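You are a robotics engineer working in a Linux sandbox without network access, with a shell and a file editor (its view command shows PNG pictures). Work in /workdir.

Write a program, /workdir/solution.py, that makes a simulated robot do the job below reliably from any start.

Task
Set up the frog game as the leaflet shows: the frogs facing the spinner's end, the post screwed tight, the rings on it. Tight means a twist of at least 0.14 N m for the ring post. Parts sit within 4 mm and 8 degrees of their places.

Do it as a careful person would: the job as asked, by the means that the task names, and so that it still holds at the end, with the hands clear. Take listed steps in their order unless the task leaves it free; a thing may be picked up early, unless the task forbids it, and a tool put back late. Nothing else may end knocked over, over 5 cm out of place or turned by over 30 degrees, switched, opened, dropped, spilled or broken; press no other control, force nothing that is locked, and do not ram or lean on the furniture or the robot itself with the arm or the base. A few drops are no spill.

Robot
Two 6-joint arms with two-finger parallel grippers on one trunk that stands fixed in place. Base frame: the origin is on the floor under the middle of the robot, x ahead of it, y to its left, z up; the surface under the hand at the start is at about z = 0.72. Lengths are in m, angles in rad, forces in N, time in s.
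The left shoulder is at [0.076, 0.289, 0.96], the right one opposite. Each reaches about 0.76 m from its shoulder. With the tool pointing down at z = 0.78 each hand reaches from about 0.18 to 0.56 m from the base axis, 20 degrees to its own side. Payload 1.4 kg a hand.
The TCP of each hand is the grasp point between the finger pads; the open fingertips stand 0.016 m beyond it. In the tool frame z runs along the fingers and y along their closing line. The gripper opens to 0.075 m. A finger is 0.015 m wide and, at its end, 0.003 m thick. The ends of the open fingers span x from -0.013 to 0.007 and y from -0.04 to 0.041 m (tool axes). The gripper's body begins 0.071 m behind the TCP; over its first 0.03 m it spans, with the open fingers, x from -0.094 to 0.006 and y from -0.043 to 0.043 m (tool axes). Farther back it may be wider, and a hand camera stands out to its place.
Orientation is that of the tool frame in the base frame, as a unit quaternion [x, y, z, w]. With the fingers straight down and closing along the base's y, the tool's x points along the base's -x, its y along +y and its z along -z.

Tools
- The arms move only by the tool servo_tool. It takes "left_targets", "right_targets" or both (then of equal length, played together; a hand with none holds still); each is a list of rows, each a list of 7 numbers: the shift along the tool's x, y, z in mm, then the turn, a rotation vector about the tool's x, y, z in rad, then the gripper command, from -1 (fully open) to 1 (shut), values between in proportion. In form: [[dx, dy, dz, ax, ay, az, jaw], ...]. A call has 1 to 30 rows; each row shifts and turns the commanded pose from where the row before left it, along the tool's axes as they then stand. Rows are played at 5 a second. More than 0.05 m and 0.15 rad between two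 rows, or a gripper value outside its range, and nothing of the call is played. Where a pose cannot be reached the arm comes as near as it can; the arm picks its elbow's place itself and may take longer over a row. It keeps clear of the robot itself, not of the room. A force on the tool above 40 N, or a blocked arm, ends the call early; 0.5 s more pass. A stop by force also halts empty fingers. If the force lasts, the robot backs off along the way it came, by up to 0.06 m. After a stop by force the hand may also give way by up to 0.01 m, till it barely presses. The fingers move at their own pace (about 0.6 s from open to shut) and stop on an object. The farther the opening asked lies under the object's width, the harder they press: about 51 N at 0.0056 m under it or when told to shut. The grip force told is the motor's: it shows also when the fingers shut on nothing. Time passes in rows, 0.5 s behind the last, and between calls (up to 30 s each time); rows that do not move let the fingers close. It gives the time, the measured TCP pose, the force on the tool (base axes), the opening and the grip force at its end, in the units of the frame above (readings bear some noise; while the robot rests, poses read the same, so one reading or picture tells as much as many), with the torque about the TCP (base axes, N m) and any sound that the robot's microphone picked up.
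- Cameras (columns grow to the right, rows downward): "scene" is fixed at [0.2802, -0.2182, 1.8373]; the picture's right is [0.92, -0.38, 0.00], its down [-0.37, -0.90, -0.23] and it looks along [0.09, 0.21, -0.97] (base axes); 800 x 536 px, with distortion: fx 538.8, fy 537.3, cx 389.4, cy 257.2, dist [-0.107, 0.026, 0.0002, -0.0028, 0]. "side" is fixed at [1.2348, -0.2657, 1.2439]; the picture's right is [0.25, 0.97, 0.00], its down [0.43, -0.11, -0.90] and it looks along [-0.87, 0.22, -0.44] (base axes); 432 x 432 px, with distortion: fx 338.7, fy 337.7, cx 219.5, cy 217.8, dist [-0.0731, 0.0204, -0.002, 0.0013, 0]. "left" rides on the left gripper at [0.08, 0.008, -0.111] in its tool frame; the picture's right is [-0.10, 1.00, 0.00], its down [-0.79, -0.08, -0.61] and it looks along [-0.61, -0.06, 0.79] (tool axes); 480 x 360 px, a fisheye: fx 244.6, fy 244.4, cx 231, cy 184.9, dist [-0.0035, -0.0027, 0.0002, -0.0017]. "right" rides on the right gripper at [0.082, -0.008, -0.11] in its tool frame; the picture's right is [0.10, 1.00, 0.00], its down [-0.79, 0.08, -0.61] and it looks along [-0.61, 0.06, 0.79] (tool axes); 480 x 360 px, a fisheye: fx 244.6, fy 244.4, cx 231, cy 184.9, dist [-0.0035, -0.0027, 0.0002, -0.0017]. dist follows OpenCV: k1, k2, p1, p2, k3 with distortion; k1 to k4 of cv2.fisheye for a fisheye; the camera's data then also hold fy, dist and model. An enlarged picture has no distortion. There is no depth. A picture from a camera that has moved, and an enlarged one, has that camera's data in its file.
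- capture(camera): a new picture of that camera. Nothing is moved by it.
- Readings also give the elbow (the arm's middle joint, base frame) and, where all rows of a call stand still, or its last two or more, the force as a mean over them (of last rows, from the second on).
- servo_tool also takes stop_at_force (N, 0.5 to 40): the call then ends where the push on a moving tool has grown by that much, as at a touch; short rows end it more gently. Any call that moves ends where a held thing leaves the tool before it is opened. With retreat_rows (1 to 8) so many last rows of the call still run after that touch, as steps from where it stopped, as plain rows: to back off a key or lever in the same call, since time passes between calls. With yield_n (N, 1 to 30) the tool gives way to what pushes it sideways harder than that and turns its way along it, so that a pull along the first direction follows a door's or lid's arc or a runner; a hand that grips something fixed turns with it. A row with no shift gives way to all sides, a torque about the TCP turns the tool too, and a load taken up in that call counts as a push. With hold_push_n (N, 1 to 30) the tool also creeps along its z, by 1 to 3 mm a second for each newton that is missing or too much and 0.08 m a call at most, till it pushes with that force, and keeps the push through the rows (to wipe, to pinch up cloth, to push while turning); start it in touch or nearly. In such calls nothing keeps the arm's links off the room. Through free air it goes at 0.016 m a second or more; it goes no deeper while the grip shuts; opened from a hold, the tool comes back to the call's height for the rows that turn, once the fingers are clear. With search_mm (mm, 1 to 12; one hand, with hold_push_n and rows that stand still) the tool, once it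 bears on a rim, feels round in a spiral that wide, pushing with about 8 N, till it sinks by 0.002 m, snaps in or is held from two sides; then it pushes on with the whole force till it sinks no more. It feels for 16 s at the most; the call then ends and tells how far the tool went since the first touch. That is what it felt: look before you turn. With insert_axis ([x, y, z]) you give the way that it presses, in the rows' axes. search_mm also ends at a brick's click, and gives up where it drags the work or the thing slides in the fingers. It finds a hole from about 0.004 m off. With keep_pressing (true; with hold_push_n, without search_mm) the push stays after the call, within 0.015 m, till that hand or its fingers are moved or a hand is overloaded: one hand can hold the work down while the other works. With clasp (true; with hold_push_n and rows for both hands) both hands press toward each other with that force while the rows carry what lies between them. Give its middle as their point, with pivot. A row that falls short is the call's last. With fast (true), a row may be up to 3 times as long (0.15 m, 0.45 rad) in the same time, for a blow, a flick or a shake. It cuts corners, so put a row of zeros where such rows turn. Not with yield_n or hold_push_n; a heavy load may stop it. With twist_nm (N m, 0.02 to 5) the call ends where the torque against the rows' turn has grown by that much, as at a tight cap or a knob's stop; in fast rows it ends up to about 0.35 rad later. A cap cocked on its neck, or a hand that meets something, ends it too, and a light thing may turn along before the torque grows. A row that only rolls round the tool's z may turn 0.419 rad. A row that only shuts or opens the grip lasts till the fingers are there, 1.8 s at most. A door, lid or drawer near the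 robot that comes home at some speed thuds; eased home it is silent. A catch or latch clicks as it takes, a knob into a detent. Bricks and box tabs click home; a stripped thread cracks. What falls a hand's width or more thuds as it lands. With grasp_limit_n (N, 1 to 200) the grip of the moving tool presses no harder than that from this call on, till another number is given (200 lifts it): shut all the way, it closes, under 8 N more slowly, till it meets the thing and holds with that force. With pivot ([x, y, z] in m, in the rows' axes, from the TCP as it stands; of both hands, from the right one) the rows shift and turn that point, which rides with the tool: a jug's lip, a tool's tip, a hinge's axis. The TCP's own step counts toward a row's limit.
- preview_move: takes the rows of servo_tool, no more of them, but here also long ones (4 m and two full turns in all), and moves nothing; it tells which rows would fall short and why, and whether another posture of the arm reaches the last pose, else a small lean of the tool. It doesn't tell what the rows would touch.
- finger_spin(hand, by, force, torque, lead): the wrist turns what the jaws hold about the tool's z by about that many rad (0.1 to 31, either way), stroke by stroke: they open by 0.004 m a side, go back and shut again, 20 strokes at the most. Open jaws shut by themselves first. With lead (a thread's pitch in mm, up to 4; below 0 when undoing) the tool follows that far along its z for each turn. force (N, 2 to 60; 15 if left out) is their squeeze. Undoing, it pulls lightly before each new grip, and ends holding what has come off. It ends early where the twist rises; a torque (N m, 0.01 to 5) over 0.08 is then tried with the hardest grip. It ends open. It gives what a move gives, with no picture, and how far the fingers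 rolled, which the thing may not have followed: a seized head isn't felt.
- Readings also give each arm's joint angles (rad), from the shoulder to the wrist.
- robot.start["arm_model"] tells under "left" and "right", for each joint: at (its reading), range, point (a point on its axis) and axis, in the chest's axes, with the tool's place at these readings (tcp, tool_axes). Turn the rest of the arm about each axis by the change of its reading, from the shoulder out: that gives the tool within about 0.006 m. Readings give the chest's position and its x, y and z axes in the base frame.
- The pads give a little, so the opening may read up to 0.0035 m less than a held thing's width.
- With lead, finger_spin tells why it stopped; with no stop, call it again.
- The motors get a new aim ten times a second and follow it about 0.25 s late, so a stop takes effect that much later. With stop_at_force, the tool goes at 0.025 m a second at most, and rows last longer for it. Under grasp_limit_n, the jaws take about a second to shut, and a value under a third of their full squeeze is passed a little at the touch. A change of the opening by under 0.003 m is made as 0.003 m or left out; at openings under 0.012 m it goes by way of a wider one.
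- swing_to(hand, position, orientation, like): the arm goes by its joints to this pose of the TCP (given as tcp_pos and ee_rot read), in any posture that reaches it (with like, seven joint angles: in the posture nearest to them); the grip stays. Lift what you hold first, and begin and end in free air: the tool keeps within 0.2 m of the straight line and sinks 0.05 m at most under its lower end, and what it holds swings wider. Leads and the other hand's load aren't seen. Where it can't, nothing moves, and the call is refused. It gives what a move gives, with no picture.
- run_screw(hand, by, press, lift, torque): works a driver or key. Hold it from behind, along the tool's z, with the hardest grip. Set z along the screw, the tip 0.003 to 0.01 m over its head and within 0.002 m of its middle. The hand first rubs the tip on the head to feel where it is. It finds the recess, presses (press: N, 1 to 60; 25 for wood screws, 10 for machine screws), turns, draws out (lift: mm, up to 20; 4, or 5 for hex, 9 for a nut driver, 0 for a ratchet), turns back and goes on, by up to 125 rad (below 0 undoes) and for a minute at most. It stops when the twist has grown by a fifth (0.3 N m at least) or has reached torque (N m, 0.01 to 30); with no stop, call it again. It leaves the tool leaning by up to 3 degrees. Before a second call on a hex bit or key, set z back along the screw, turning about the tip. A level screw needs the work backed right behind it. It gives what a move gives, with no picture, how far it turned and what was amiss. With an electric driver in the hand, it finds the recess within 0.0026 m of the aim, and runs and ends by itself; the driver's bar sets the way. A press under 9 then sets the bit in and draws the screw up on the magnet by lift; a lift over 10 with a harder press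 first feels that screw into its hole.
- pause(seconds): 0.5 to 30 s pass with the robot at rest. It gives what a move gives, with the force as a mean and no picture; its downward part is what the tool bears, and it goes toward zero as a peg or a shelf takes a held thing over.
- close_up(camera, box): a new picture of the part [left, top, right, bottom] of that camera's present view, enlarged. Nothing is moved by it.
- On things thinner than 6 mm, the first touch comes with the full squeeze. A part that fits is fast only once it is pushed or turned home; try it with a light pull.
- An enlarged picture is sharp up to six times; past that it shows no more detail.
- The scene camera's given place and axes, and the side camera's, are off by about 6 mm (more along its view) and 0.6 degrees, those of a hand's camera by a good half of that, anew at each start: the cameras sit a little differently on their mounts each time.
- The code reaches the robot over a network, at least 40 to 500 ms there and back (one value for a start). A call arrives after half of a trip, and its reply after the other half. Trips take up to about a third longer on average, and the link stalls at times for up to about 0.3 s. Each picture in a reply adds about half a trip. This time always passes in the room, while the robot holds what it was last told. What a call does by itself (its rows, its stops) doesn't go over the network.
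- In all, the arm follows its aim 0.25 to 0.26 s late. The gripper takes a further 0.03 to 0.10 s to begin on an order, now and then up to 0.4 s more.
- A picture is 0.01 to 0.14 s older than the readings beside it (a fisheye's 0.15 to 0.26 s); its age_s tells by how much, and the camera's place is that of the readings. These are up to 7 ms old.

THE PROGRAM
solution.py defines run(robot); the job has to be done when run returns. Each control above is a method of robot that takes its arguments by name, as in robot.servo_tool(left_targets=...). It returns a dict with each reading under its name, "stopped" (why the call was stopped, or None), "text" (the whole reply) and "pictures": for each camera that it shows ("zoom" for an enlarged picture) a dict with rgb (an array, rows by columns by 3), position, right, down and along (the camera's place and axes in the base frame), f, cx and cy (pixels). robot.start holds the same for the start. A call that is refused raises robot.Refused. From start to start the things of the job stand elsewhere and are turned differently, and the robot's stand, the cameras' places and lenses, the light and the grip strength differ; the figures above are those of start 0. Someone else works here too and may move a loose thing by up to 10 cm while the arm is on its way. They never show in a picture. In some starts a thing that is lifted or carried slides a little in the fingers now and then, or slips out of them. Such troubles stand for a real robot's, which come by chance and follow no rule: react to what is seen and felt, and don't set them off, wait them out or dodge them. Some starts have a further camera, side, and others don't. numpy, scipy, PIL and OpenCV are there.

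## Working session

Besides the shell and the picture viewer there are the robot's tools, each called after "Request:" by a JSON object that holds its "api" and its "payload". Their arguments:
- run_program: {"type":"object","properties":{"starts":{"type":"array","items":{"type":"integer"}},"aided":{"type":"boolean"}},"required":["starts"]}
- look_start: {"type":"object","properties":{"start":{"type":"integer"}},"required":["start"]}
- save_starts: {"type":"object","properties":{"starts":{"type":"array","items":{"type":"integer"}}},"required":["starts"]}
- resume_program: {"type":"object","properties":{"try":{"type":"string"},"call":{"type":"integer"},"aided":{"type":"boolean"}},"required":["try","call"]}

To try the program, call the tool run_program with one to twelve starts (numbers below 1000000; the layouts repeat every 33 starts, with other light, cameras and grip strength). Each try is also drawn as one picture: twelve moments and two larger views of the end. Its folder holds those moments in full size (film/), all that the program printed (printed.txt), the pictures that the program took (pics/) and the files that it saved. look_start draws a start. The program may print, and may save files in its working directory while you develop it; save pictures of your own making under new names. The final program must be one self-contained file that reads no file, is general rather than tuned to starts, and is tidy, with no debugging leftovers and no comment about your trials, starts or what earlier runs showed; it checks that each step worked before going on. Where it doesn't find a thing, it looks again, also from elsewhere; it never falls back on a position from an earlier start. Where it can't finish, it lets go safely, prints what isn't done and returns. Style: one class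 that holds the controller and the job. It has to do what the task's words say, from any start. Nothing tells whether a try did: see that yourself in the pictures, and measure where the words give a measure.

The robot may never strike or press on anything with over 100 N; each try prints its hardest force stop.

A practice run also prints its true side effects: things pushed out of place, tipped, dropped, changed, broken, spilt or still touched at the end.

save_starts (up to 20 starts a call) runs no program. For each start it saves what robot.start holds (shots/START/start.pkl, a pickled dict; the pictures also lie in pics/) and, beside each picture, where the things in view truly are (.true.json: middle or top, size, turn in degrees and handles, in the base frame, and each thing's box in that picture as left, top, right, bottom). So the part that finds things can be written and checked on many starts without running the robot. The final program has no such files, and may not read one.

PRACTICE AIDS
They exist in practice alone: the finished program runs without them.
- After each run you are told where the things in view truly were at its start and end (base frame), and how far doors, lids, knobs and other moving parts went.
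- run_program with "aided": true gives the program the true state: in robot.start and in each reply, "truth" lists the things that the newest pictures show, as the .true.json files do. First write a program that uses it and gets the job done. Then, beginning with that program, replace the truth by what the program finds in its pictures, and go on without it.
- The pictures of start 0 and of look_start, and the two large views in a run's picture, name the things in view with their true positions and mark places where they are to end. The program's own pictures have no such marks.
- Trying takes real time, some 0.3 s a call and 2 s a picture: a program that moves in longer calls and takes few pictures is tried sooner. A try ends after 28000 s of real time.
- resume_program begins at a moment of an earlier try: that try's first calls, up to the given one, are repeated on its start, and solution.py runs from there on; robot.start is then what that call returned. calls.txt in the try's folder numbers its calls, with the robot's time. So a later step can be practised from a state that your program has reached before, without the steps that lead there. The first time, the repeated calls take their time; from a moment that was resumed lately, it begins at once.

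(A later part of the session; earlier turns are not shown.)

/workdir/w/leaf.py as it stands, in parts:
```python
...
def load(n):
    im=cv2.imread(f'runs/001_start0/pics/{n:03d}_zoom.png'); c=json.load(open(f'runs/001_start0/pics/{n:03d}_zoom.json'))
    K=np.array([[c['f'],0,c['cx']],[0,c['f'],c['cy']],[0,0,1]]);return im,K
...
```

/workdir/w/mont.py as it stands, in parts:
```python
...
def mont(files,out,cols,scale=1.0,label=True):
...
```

```bash
cd /workdir; cat dev/core.py dev/base.py dev/pm.py w/mont.py; cat solution.py
```

```text
for _f in ('a_geom','b_parts','c_vision','d_arm'): exec(compile(open(f'/workdir/src/{_f}.py').read(),_f,'exec'))
def told(r,h): return pose(r[h+'_tcp_pos'],Rotation.from_quat(r[h+'_ee_rot']).as_matrix())
np.set_printoptions(precision=3,suppress=True,linewidth=170)
import numpy as np, cv2, pickle, time
from scipy.spatial.transform import Rotation as Rot
DOWN=np.diag([-1.,1,-1])
def rz(a): return Rot.from_rotvec([0,0,a]).as_matrix()
def ry(a): return Rot.from_rotvec([0,a,0]).as_matrix()
def rx(a): return Rot.from_rotvec([a,0,0]).as_matrix()
class Dev:
    def __init__(s,robot):
        s.r=robot; s.last=robot.start; s.jaw={'left':-1,'right':-1}; s.log=[]
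    def pose(s,h):
        return np.array(s.last[h+'_tcp_pos']),Rot.from_quat(s.last[h+'_ee_rot']).as_matrix()
    def rows(s,p0,R0,p,R,jaw,step=0.04,turn=0.14):
        rv=Rot.from_matrix(R0.T@R).as_rotvec()
        n=int(max(1,np.ceil(np.linalg.norm(p-p0)/step),np.ceil(np.linalg.norm(rv)/turn)))
        out=[];Rc=R0
        for i in range(n):
            out.append([*(Rc.T@(p-p0)/n*1000),*(rv/n),jaw]); Rc=Rc@Rot.from_rotvec(rv/n).as_matrix()
        return [[float(v) for v in r] for r in out]
    def move(s,h,p,R=None,jaw=None,step=0.04,**kw):
        p0,R0=s.pose(h)
        if R is None:R=R0
        if jaw is not None:s.jaw[h]=jaw
        rows=s.rows(p0,R0,np.array(p,float),R,s.jaw[h],step)
        for i in range(0,len(rows),30):
            s.last=s.r.servo_tool(**{h+'_targets':rows[i:i+30]},**kw)
            if s.last['stopped']: print('stopped',s.last['stopped']);break
        p1,R1=s.pose(h)
        e=np.linalg.norm(p1-p)
        if e>0.006: print('short',h,np.round(p,3),np.round(p1,3))
        return s.last
    def zoom(s,cam,box,tag=''):
        r=s.r.close_up(camera=cam,box=[float(b) for b in box]); z=r['pictures']['zoom']
        s.log.append(dict(cam=cam,tag=tag,pic=z,read={k:v for k,v in s.last.items() if k not in('pictures','text')},truth=r.get('truth')))
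        return z
    def cap(s,cam,tag=''):
        r=s.r.capture(camera=cam); z=r['pictures'][cam]
        s.log.append(dict(cam=cam,tag=tag,pic=z,read={k:v for k,v in s.last.items() if k not in('pictures','text')},truth=r.get('truth')))
        return z
    def aim(s,h,target,dist,yaw,tilt):
        """tool pose whose camera looks at target from dist"""
        R=rz(yaw)@ry(tilt)@DOWN
        cam=np.array([0.081,0.008 if h=='left' else -0.008,-0.11])
        d=np.array([-0.30,0,0.954])
        p=np.array(target)-R@(cam+d*dist)
        return p,R
    def save(s): pickle.dump(s.log,open('log.pkl','wb'))
# parametric models for measuring
import numpy as np,itertools,sys
exec(open('/workdir/src/a_geom.py').read());exec(open('/workdir/src/b_parts.py').read());exec(open('/workdir/src/c_vision.py').read())
SG=list(itertools.product((1,-1),(1,-1)))
TRAY=dict(W=120,D=100,H=36,wall=8,sx=103,sy=83,hole=19,sw=7.5,SH=36,lane=32.5,slot=7,rib=5,ribd=8,RH=36,floor=6,tab0=50,tab1=120,taby=-150,tabh=6,px=85,py=-127,pr=2.2,ph=16)
def tray(p):
    p=Record(**p);o=[]
    so=p.hole/2+p.sw
    for a,b in SG:o+=frame((a*p.sx,b*p.sy),(p.hole,p.hole),p.sw,(p.floor,p.SH),'wood',pitch=3)
    for s in(1,-1):
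        o.append(box((s*p.W,s*(p.W-p.wall)),(-p.sy+so,p.sy-so),(p.floor,p.H),'wood',pitch=4))
        o.append(box((-p.sx+so,p.sx-so),(s*p.D,s*(p.D-p.wall)),(p.floor,p.H),'wood',pitch=4))
    for a,b in SG:
        for s in(1,-1):o.append(box((a*p.lane+s*p.slot/2,a*p.lane+s*(p.slot/2+p.rib)),(b*(p.D-p.wall),b*(p.D-p.wall-p.ribd)),(p.floor,p.RH),'wood'))
    o.append(box((-p.W,p.W),(-p.D,p.D),(0,p.floor),'wood',pitch=4))
    o.append(box((p.tab0,p.tab1),(p.taby,-p.D),(0,p.tabh),'wood',pitch=3))
    o.append(rod((p.px,p.py,p.tabh),(p.px,p.py,p.ph),p.pr,'steel',pitch=0.7));o.append(rim((p.px,p.py,p.ph),p.pr,'steel'))
    return shape(o)
DECK=dict(W=120,D=100,T=8,cx=103,cy=83,cr=4.5,hx=60,hy1=-18,hy2=-66,hy0=-48,hr=16,hr0=16,Ly=36,Lw=46,Ld=52,fw=3,fh=6,Sx=60,Sy=40,Sw=32,Sd=36,rx=103,ry=0,rl=132,rs=7,rw=4,rh=16,by=85,bl=172,bh=16,bs=7,kx=20,kt=5,kw=9,kh=28,ks=3.5,kn=18,kc=3)
def deck(p):
    p=Record(**p);o=[box((-p.W,p.W),(-p.D,p.D),(-p.T,0),'green',bevel=0,pitch=4)]
    for a,b in SG:o.append(rim((a*p.cx,b*p.cy,0),-p.cr,'green'))
    for a in(1,-1):
        for y in(p.hy1,p.hy2):o.append(rim((a*p.hx,y,0),-p.hr,'green',pitch=3))
        o+=frame((a*p.Sx,p.Sy),(p.Sw,p.Sd),p.fw,(0,p.fh),'wood',pitch=3)
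        o+=frame((a*p.rx,p.ry),(p.rs,p.rl),p.rw,(0,p.rh),'wood',pitch=4)
        xs=(a*(p.kx-p.kt/2),a*(p.kx+p.kt/2))
        o.append(box(xs,(p.hy0-p.kw,p.hy0+p.kw),(0,p.kn),'brass',bevel=0.3))
        for s in(1,-1):o.append(block([(x,p.hy0+s*y,z) for x in xs for y,z in((p.ks,p.kn),(p.kw,p.kn),(p.kw,p.kh),(p.ks+p.kc,p.kh),(p.ks,p.kh-4))],'brass',bevel=0.3))
    o.append(rim((0,p.hy0,0),-p.hr0,'green',pitch=3))
    o+=frame((0,p.Ly),(p.Lw,p.Ld),p.fw,(0,p.fh),'wood',pitch=3)
    o+=frame((0,p.by),(p.bl,p.bs),p.rw,(0,p.bh),'wood',pitch=4)
    return shape(o)
def draw(view,model,T,screens=(),s=2,img=None,col=None):
    im=cv2.resize(view.rgb[...,::-1],None,fx=s,fy=s,interpolation=cv2.INTER_CUBIC) if img is None else img
    e=seen_edges(view,model,T,screens)
    for uv,n,k in zip(e.uv,e.normal,e.kind):
        q=(uv+0.5)*s-0.5;t=n[::-1]*[1,-1]*1.5
        cv2.line(im,tuple(np.round((q-t)*16).astype(int)),tuple(np.round((q+t)*16).astype(int)),col or ((255,0,255) if k else (255,255,0)),1,cv2.LINE_AA,4)
    return im
from scipy.spatial import cKDTree
def fitparams(fn,p,free,obs,iters=4,blurs=(2,1),sig=3.0,trust=None,verbose=True):
    """obs: list of Record(view,T,screens)"""
    p=dict(p);p0=dict(p)
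    for it in range(iters):
        m=fn(p);ms=[fn({**p,k:p[k]+0.05}) for k in free]
        A=np.eye(len(free))/sig**2;b=np.array([(p0[k]-p[k]) for k in free])/sig**2;sup=[]
        for o in obs:
            tr=o.trust if hasattr(o,'trust') else spread(50,10)
            bl=blurs if it<iters-2 else (1,0.8)
            r=refine(o.view,m,o.T,getattr(o,'prior',o.T),tr,o.screens,bl[:1] if it<iters-2 else bl);o.T=r.T;sup.append(round(r.support,2))
            if r.count<8:continue
            e=r.edges;uv=project(o.view,apply(o.T,e.points));D=[]
            for mm in ms:
                e2=seen_edges(o.view,mm,o.T,());d,i=cKDTree(np.c_[e2.uv,e2.normal*10]).query(np.c_[uv,e.normal*10])
                x=np.sum((e2.uv[i]-uv)*e.normal,1);D.append(np.where(d<1.0,x,0))
            e2=seen_edges(o.view,m,o.T,());d,i=cKDTree(np.c_[e2.uv,e2.normal*10]).query(np.c_[uv,e.normal*10]);x0=np.where(d<1,np.sum((e2.uv[i]-uv)*e.normal,1),0)
            D=(np.array(D).T-x0[:,None])/0.05;D[d>=0.5]=0
            lim=2.2*o.view.f/e.depth[:,None]*MM;D=np.where(np.abs(D)>lim,0,D)
            J=edge_slopes(o.view,o.T,e.points,e.normal);w=r.weight/1.5**2
            Hjj=(J.T*w)@J+tr;Hdj=(D.T*w)@J
            A+=(D.T*w)@D-Hdj@np.linalg.solve(Hjj,Hdj.T);b+=D.T@(w*r.miss)-Hdj@np.linalg.solve(Hjj,J.T@(w*r.miss)+tr@gap(o.T,getattr(o,'prior',o.T)))
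        d=np.linalg.solve(A,b)
        for k,x in zip(free,d):p[k]+=float(np.clip(x*1.3,-2,2))
    sd=np.sqrt(np.diag(np.linalg.inv(A)))
    if verbose:print(sup);print(', '.join(f'{k}={p[k]:.2f}({s:.2f})' for k,s in zip(free,sd)))
    return p
def locate(view,m,T,reach=60,yaws=(0,),scale=3,screens=(),trust=None):
    best=[]
    for y in yaws:
        best.append(slide(view,m,nudge(T,np.array([0,0,0,0,0,y*DEG])),reach,scale,screens))
    best.sort(key=lambda b:-b[0]);rs=[]
    for sc,U in best[:3]: rs.append(refine(view,m,U,U,spread(20,5) if trust is None else trust,screens,(8,5,3,2,1,0.8)))
    return max(rs,key=lambda r:r.support)
import cv2,sys,numpy as np
def mont(files,out,cols,scale=1.0,label=True):
    ims=[cv2.imread(f) if isinstance(f,str) else f for f in files]
    h=max(i.shape[0] for i in ims);w=max(i.shape[1] for i in ims)
    h=int(h*scale);w=int(w*scale)
    rows=(len(ims)+cols-1)//cols
    M=np.zeros((rows*h,cols*w,3),np.uint8)
    for k,i in enumerate(ims):
        i=cv2.resize(i,(int(i.shape[1]*scale),int(i.shape[0]*scale)),interpolation=cv2.INTER_AREA if scale<1 else cv2.INTER_CUBIC)
        if label and isinstance(files[k],str): cv2.putText(i,files[k][-32:],(4,14),0,0.45,(0,255,255),1)
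        M[k//cols*h:k//cols*h+i.shape[0],k%cols*w:k%cols*w+i.shape[1]]=i
    cv2.imwrite(out,M)
if __name__=='__main__':
    mont(sys.argv[4:],sys.argv[1],int(sys.argv[2]),float(sys.argv[3]))
import sys; sys.path.insert(0,'/workdir/dev')
from base import Dev
from core import *
def run(robot):
    d=Dev(robot); h='right'
    d.move('left',[0.25,0.5,1.0],DOWN)
    R=turn(Z*0.2)@turn(-Y*0.55)@DOWN
    d.move(h,[0.5,-0.02,0.9],R); d.move(h,[0.52,-0.02,0.80],R)
    d.last=robot.pause(seconds=1)
    cmd=np.zeros(3)
    def step(v,rows=1,tail=[]):
        nonlocal cmd
        v=np.array(v,float);cmd=cmd+v
        d.last=robot.servo_tool(right_targets=[[*map(float,R.T@v/rows),0,0,0,-1]]*rows+[[*map(float,R.T@np.array(t)),0,0,0,-1] for t in tail])
        d.zoom(h,[121,40,341,260],('step',cmd.copy()))
    step([0,0,0])
    for ax in (Y,X,Z):
        for s in (1,1,1,-1,-1,-1,-1,-1,1,1): step(ax*s*1.0)
    step([0,0,-10],3);step([0,0,10],3);step([0,0,-10],3);step([0,0,10],3)
    step([0,10,0],3);step([0,-10,0],3);step([0,-10,0],3);step([0,10,0],3)
    d.last=robot.pause(seconds=2);d.zoom(h,[121,40,341,260],('step',cmd.copy()))
    d.save()
    R=turn(Z*1.2)@turn(-Y*0.3)@DOWN
    d.move(h,[0.45,0.0,0.83],R,jaw=1);d.move(h,[0.45,0.0,0.755],R,jaw=1)
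    for i in range(20):
        p0,R0=d.pose('right')
        d.last=robot.servo_tool(right_targets=[[*map(float,R.T@[-12,0,0]),0,0,0,1]])
        print(d.last['right_tcp_pos'],d.last['right_contact_force'],d.last['right_ee_rot'],d.last['stopped'])
        if np.linalg.norm(d.last['right_contact_force'])>18 or d.last['right_tcp_pos'][0]<0.335:break
    d.zoom('scene',[350,180,510,340],'tray')
    d.save()
```

View /workdir/w/leaf.png

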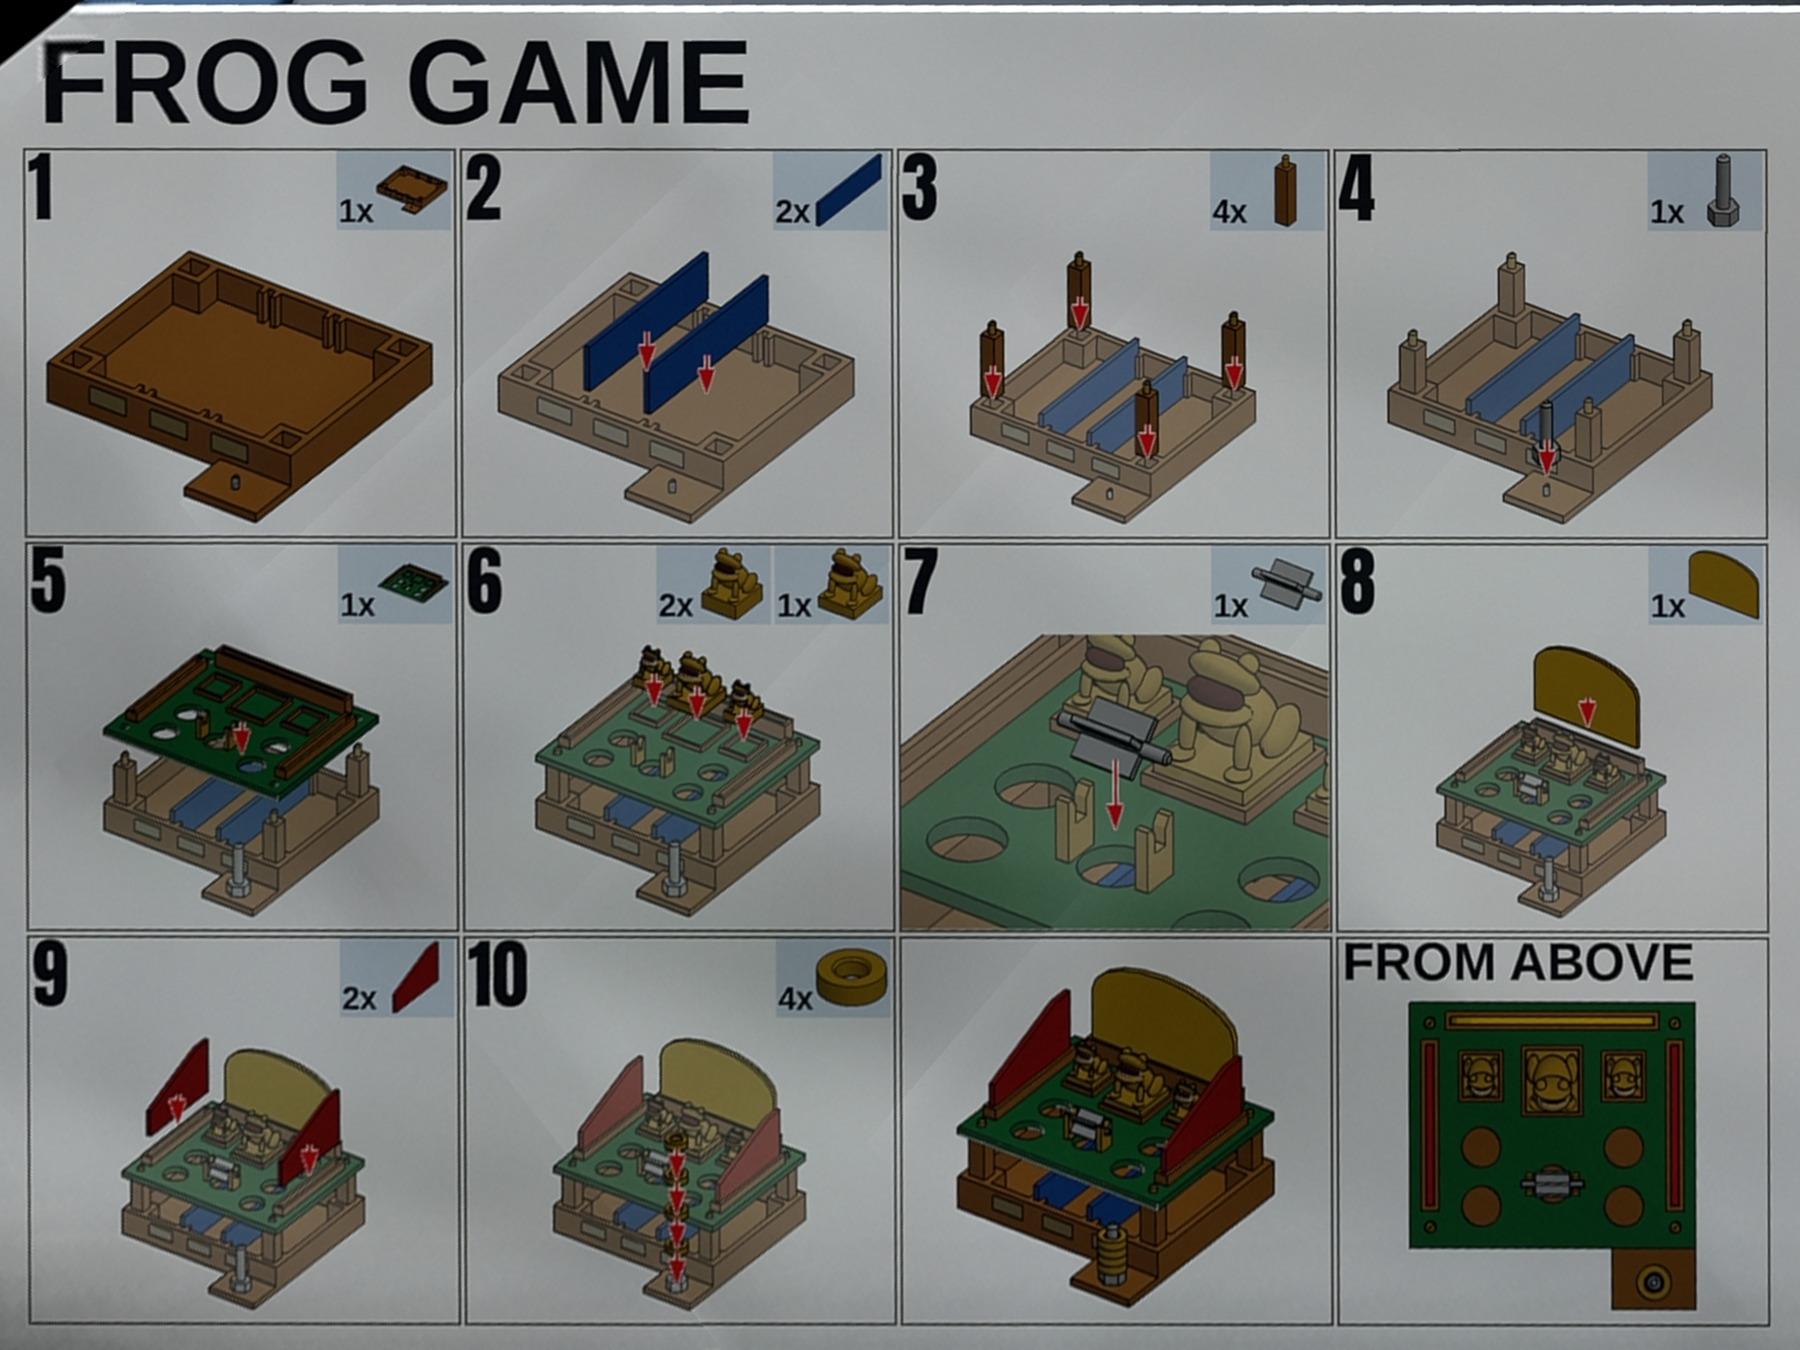

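View /workdir/start0/pics/000_scene.png

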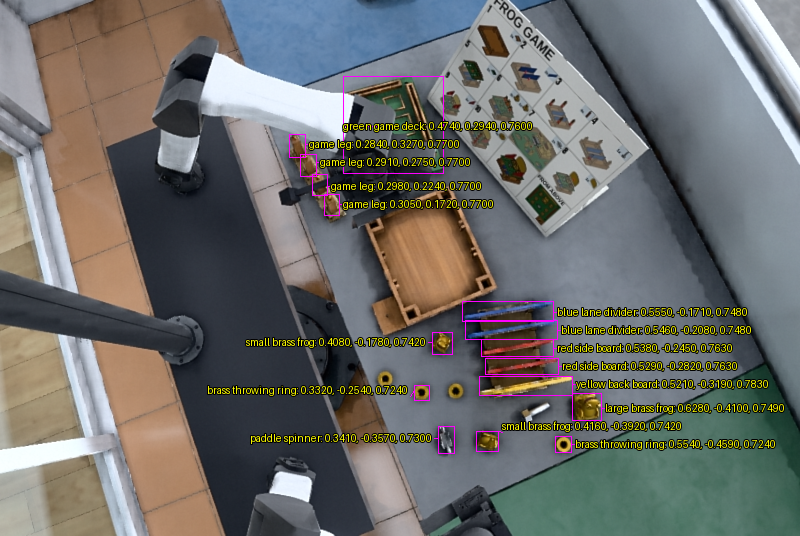

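```bash
cd /workdir; python3 - <<'E'
import pickle,json
L=pickle.load(open('runs/004_start0/log.pkl','rb'))
for i,l in enumerate(L): print(i,l['cam'],l['tag'],l['pic']['rgb'].shape,round(l['pic']['f']))
print(open('shots/0/pics/'+sorted(__import__('os').listdir('shots/0/pics'))[0]).read()[:600])
E
ls shots/0 shots/0/pics; cat shots/0/pics/*scene.true.json | head -c 5000
```

```text
0 scene tray (538, 800, 3) 1789
1 scene  (536, 800, 3) 539
2 right tray (480, 480, 3) 385
3 right  (360, 480, 3) 245
4 side hand (432, 432, 3) 598
5 right tray (480, 480, 3) 385
6 right tray tab (480, 480, 3) 975
7 right tray tab (480, 480, 3) 975
8 right tray corner (480, 480, 3) 799
9 right tray corner (480, 480, 3) 799
10 right rack (480, 480, 3) 494
11 right rack (480, 480, 3) 494
12 right rack (480, 480, 3) 494
13 right large (480, 480, 3) 1093
14 right large (480, 480, 3) 1093
15 right small (480, 480, 3) 1093
16 right small (480, 480, 3) 1093
17 right spin (480, 480, 3) 1093
18 right spin (480, 480, 3) 1093
19 right ring (480, 480, 3) 1093
20 right ring (480, 480, 3) 1093
21 right post (480, 480, 3) 1093
22 right post (480, 480, 3) 1093
23 left deck (480, 480, 3) 385
24 left deck (480, 480, 3) 385
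25 left deck (480, 480, 3) 385
26 left bracket (480, 480, 3) 975
27 left bracket (480, 480, 3) 975
28 left deck corner (480, 480, 3) 799
29 left deck corner (480, 480, 3) 799
30 left legs (480, 480, 3) 494
31 left legs (480, 480, 3) 494
32 scene deck (538, 800, 3) 2166
{"position": [0.2408, 0.0968, 1.0536], "right": [0.1026, 0.9947, -0.0095], "down": [0.7843, -0.075, 0.6159], "along": [0.6119, -0.0706, -0.7878], "f": 244.6, "cx": 231.0, "cy": 184.9, "fy": 244.4, "dist": [-0.0035, -0.0027, 0.0002, -0.0017], "model": "fisheye", "age_s": 0.242}
shots/0:
pics
start.pkl

shots/0/pics:
000_left.json
000_left.png
000_left.true.json
000_right.json
000_right.png
000_right.true.json
000_scene.json
000_scene.png
000_scene.true.json
000_side.json
000_side.png
000_side.true.json
{"time_s": 0.0, "things": [{"name": "green game deck", "centre": [0.474, 0.294, 0.76], "size": [0.24, 0.2, 0.036], "yaw": -96.0, "tilt": 0, "foot_top_z": [0.742, 0.778], "box": [343, 76, 443, 173]}, {"name": "blue lane divider", "centre": [0.555, -0.171, 0.748], "size": [0.182, 0.006, 0.044], "yaw": -13.0, "tilt": 0, "foot_top_z": [0.726, 0.77], "box": [462, 301, 553, 321]}, {"name": "red side board", "centre": [0.538, -0.245, 0.763], "size": [0.13, 0.006, 0.075], "yaw": -13.0, "tilt": 0, "foot_top_z": [0.726, 0.801], "box": [481, 339, 553, 356]}, {"name": "blue lane divider", "centre": [0.546, -0.208, 0.748], "size": [0.182, 0.006, 0.044], "yaw": -13.0, "tilt": 0, "foot_top_z": [0.726, 0.77], "box": [465, 320, 557, 339]}, {"name": "red side board", "centre": [0.529, -0.282, 0.763], "size": [0.13, 0.006, 0.075], "yaw": -13.0, "tilt": 0, "foot_top_z": [0.726, 0.801], "box": [485, 358, 558, 374]}, {"name": "yellow back board", "centre": [0.521, -0.319, 0.783], "size": [0.17, 0.006, 0.115], "yaw": -13.0, "tilt":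 0, "foot_top_z": [0.726, 0.841], "box": [479, 376, 572, 395]}, {"name": "game leg", "centre": [0.284, 0.327, 0.77], "size": [0.018, 0.018, 0.09], "yaw": -82.0, "tilt": 0, "foot_top_z": [0.725, 0.815], "box": [289, 134, 305, 157]}, {"name": "game leg", "centre": [0.291, 0.275, 0.77], "size": [0.018, 0.018, 0.09], "yaw": -82.0, "tilt": 0, "foot_top_z": [0.725, 0.815], "box": [300, 154, 316, 176]}, {"name": "game leg", "centre": [0.298, 0.224, 0.77], "size": [0.018, 0.018, 0.09], "yaw": -82.0, "tilt": 0, "foot_top_z": [0.725, 0.815], "box": [312, 174, 327, 195]}, {"name": "game leg", "centre": [0.305, 0.172, 0.77], "size": [0.018, 0.018, 0.09], "yaw": -82.0, "tilt": 0, "foot_top_z": [0.725, 0.815], "box": [324, 194, 339, 215]}, {"name": "large brass frog", "centre": [0.628, -0.41, 0.749], "size": [0.044, 0.05, 0.058], "yaw": 162.0, "tilt": 0, "foot_top_z": [0.72, 0.778], "box": [572, 393, 601, 420]}, {"name": "small brass frog", "centre": [0.416, -0.392, 0.742], "size": [0.03, 0.034, 0.043], "yaw": 47.0, "tilt": 0, "foot_top_z": [0.72, 0.763], "box": [476, 431, 498, 451]}, {"name": "small brass frog", "centre": [0.408, -0.178, 0.742], "size": [0.03, 0.034, 0.043], "yaw": -52.0, "tilt": 0, "foot_top_z": [0.72, 0.763], "box": [432, 332, 452, 354]}, {"name": "paddle spinner", "centre": [0.341, -0.357, 0.73], "size": [0.054, 0.021, 0.021], "yaw": -96.0, "tilt": 0, "foot_top_z": [0.72, 0.741], "box": [438, 426, 454, 453]}, {"name": "brass throwing ring", "centre": [0.332, -0.254, 0.724], "size": [0.029, 0.029, 0.009], "yaw": -20.0, "tilt": 0, "foot_top_z": [0.72, 0.729], "box": [414, 385, 429, 400]}, {"name": "brass throwing ring", "centre": [0.554, -0.459, 0.724], "size": [0.029, 0.029, 0.009], "yaw": -103.0, "tilt": 0, "foot_top_z": [0.72, 0.729], "box": [555, 436, 571, 452]}]}
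```

```bash
cd /workdir; python3 - <<'E'
import pickle,sys,cv2
sys.path.insert(0,'w')
from mont import mont
L=pickle.load(open('runs/004_start0/log.pkl','rb'))
g=lambda ids:[L[i]['pic']['rgb'][...,::-1].copy() for i in ids]
mont(g([13,14,15,16,17,18,19,20,21,22,30,31]),'w/m1.png',4)
mont(g([10,11,12,26,27,23]),'w/m2.png',3,1.2)
E
```

```text
(no output)
```

View /workdir/w/m1.png

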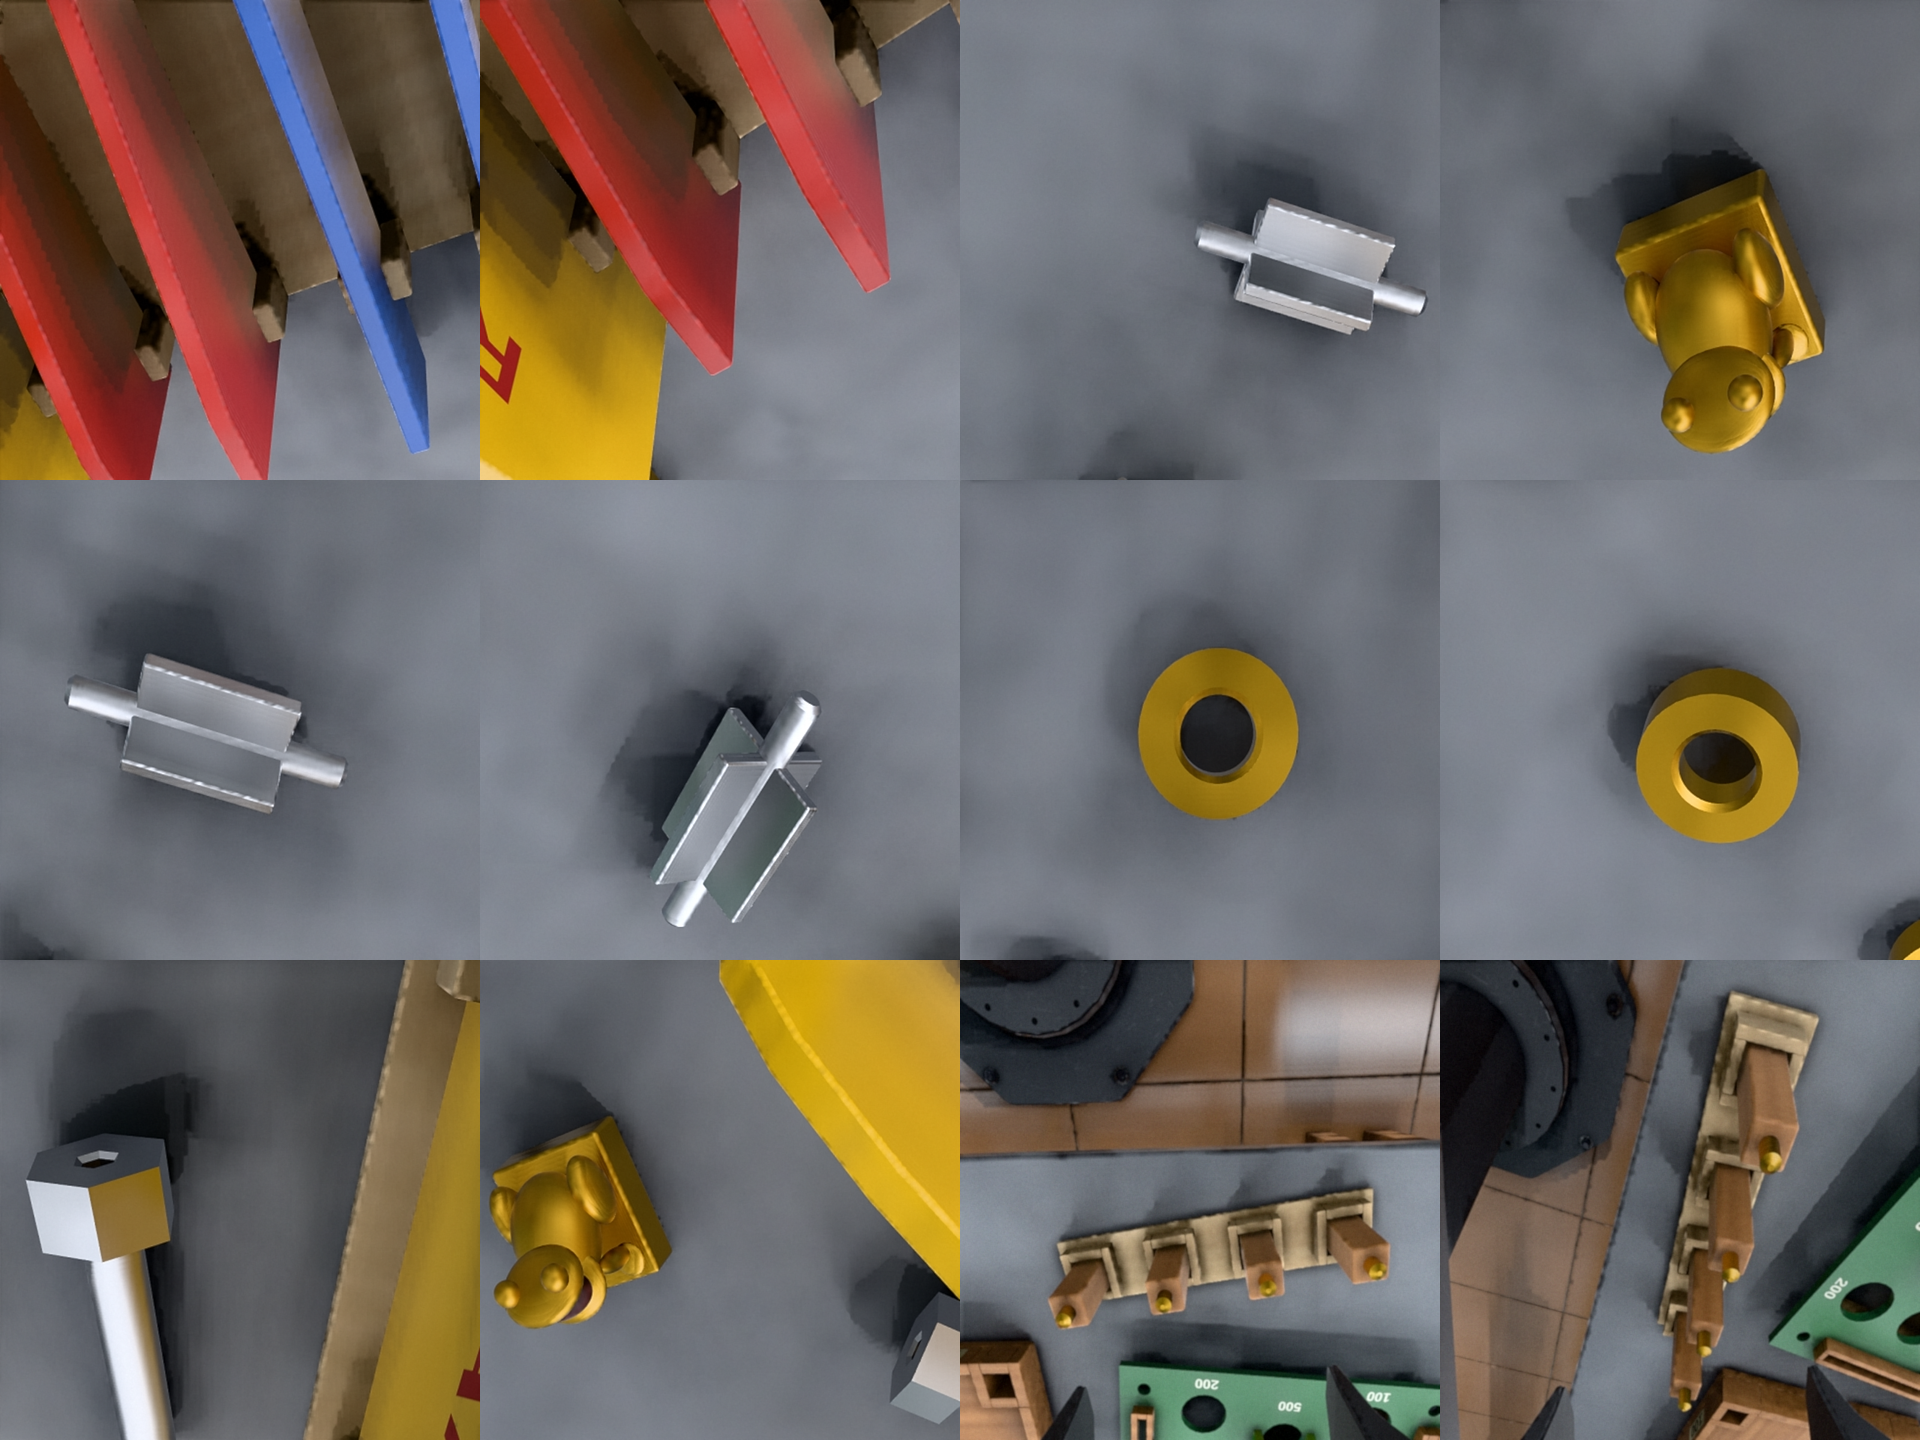

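View /workdir/w/m2.png

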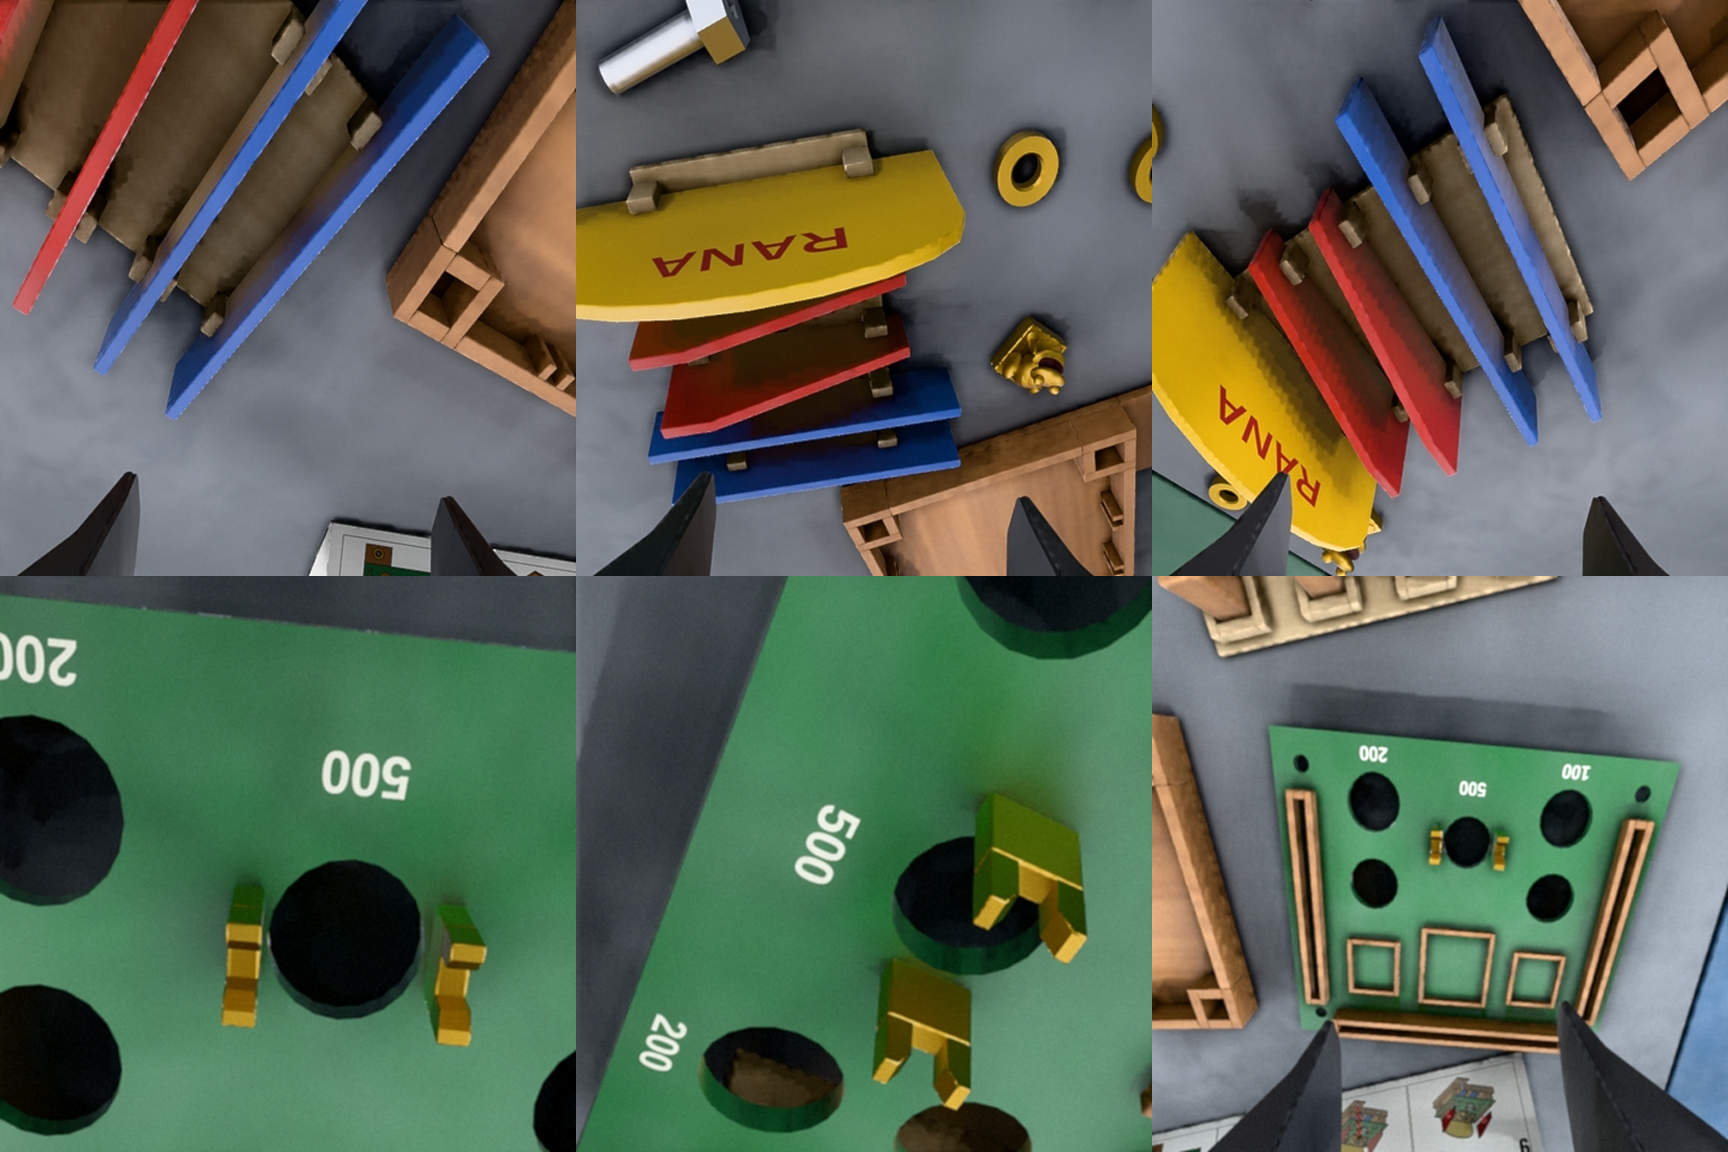

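```bash
cd /workdir; python3 - <<'E'
import pickle,sys,cv2,glob
sys.path.insert(0,'w')
from mont import mont
ims=[]
for s in (0,6,10):
    L=pickle.load(open(f'runs/006_start{s}/log.pkl','rb'))
    for i,l in enumerate(L):
        if l['tag']=='fingers' or (isinstance(l['tag'],tuple) and 'fingers' in l['tag']):
            print(s,i,l['cam'],l['pic']['f'],l['pic']['cx'],l['pic']['cy'],l['read'][l['cam']+'_gripper_width']); ims.append(l['pic']['rgb'][...,::-1].copy())
mont(ims[:12],'w/m1.png',4,0.9)
print(sorted(glob.glob('runs/005_start0/pics/*.png')))
E
python3 -c "import mujoco" ; nproc; free -g
```

```text
0 4 right 579.8 239.8 195.9 0.049
0 5 right 579.8 239.8 195.9 0.023
0 6 right 579.8 239.8 195.9 0.0
0 7 right 579.8 239.8 195.9 0.0745
0 34 left 579.8 239.8 195.9 0.049
0 35 left 579.8 239.8 195.9 0.023
0 36 left 579.8 239.8 195.9 0.0
0 37 left 579.8 239.8 195.9 0.0749
6 4 right 579.8 239.8 195.9 0.049
6 5 right 579.8 239.8 195.9 0.023
6 6 right 579.8 239.8 195.9 0.0
6 7 right 579.8 239.8 195.9 0.0747
6 34 left 579.8 239.8 195.9 0.049
6 35 left 579.8 239.8 195.9 0.023
6 36 left 579.8 239.8 195.9 0.0
6 37 left 579.8 239.8 195.9 0.0749
10 4 right 579.8 239.8 195.9 0.049
10 5 right 579.8 239.8 195.9 0.0231
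10 6 right 579.8 239.8 195.9 0.0
10 7 right 579.8 239.8 195.9 0.0745
10 34 left 579.8 239.8 195.9 0.049
10 35 left 579.8 239.8 195.9 0.0231
10 36 left 579.8 239.8 195.9 0.0
10 37 left 579.8 239.8 195.9 0.0751
['runs/005_start0/pics/000_left.png', 'runs/005_start0/pics/000_right.png', 'runs/005_start0/pics/000_scene.png', 'runs/005_start0/pics/000_side.png', 'runs/005_start0/pics/005_zoom.png', 'runs/005_start0/pics/006_zoom.png', 'runs/005_start0/pics/007_zoom.png', 'runs/005_start0/pics/011_zoom.png', 'runs/005_start0/pics/012_zoom.png', 'runs/005_start0/pics/015_zoom.png', 'runs/005_start0/pics/016_zoom.png', 'runs/005_start0/pics/020_zoom.png', 'runs/005_start0/pics/021_zoom.png', 'runs/005_start0/pics/023_zoom.png', 'runs/005_start0/pics/026_zoom.png', 'runs/005_start0/pics/027_zoom.png', 'runs/005_start0/pics/030_zoom.png', 'runs/005_start0/pics/051_zoom.png', 'runs/005_start0/pics/052_zoom.png']
2
               total        used        free      shared  buff/cache   available
Mem:               3           0           3           0           0           3
Swap:              0           0           0
```

View /workdir/w/m1.png

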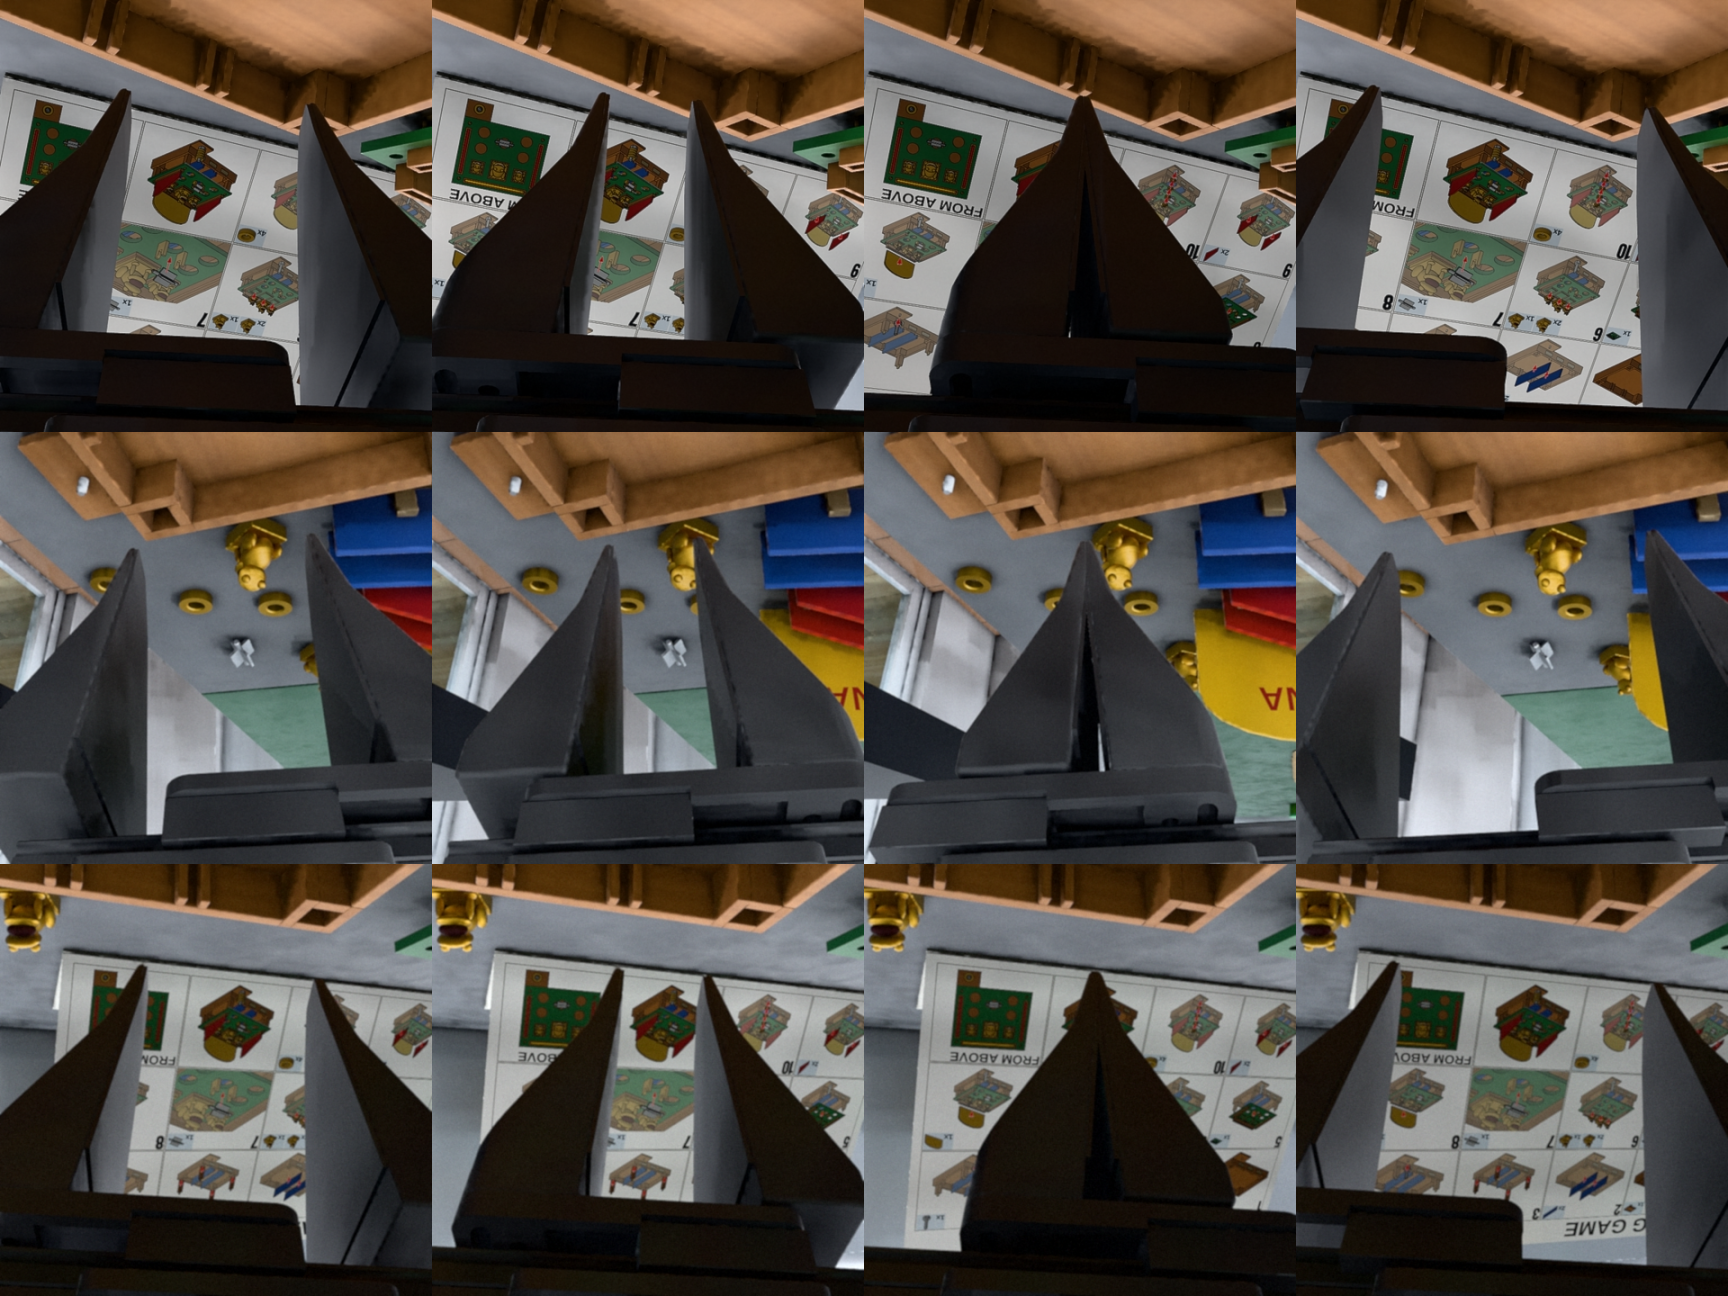

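```bash
cd /workdir; python3 w/mont.py w/m2.png 5 0.8 runs/005_start0/pics/0{05,06,07,11,12,15,16,20,21,23,26,27,30,51,52}_zoom.png; python3 -c "import mujoco;print(mujoco.__version__)" 2>&1 | tail -1; ls runs/005_start0
```

```text
3.10.0
calls.txt
film
film.png
log.pkl
pics
printed.txt
solution.py
```

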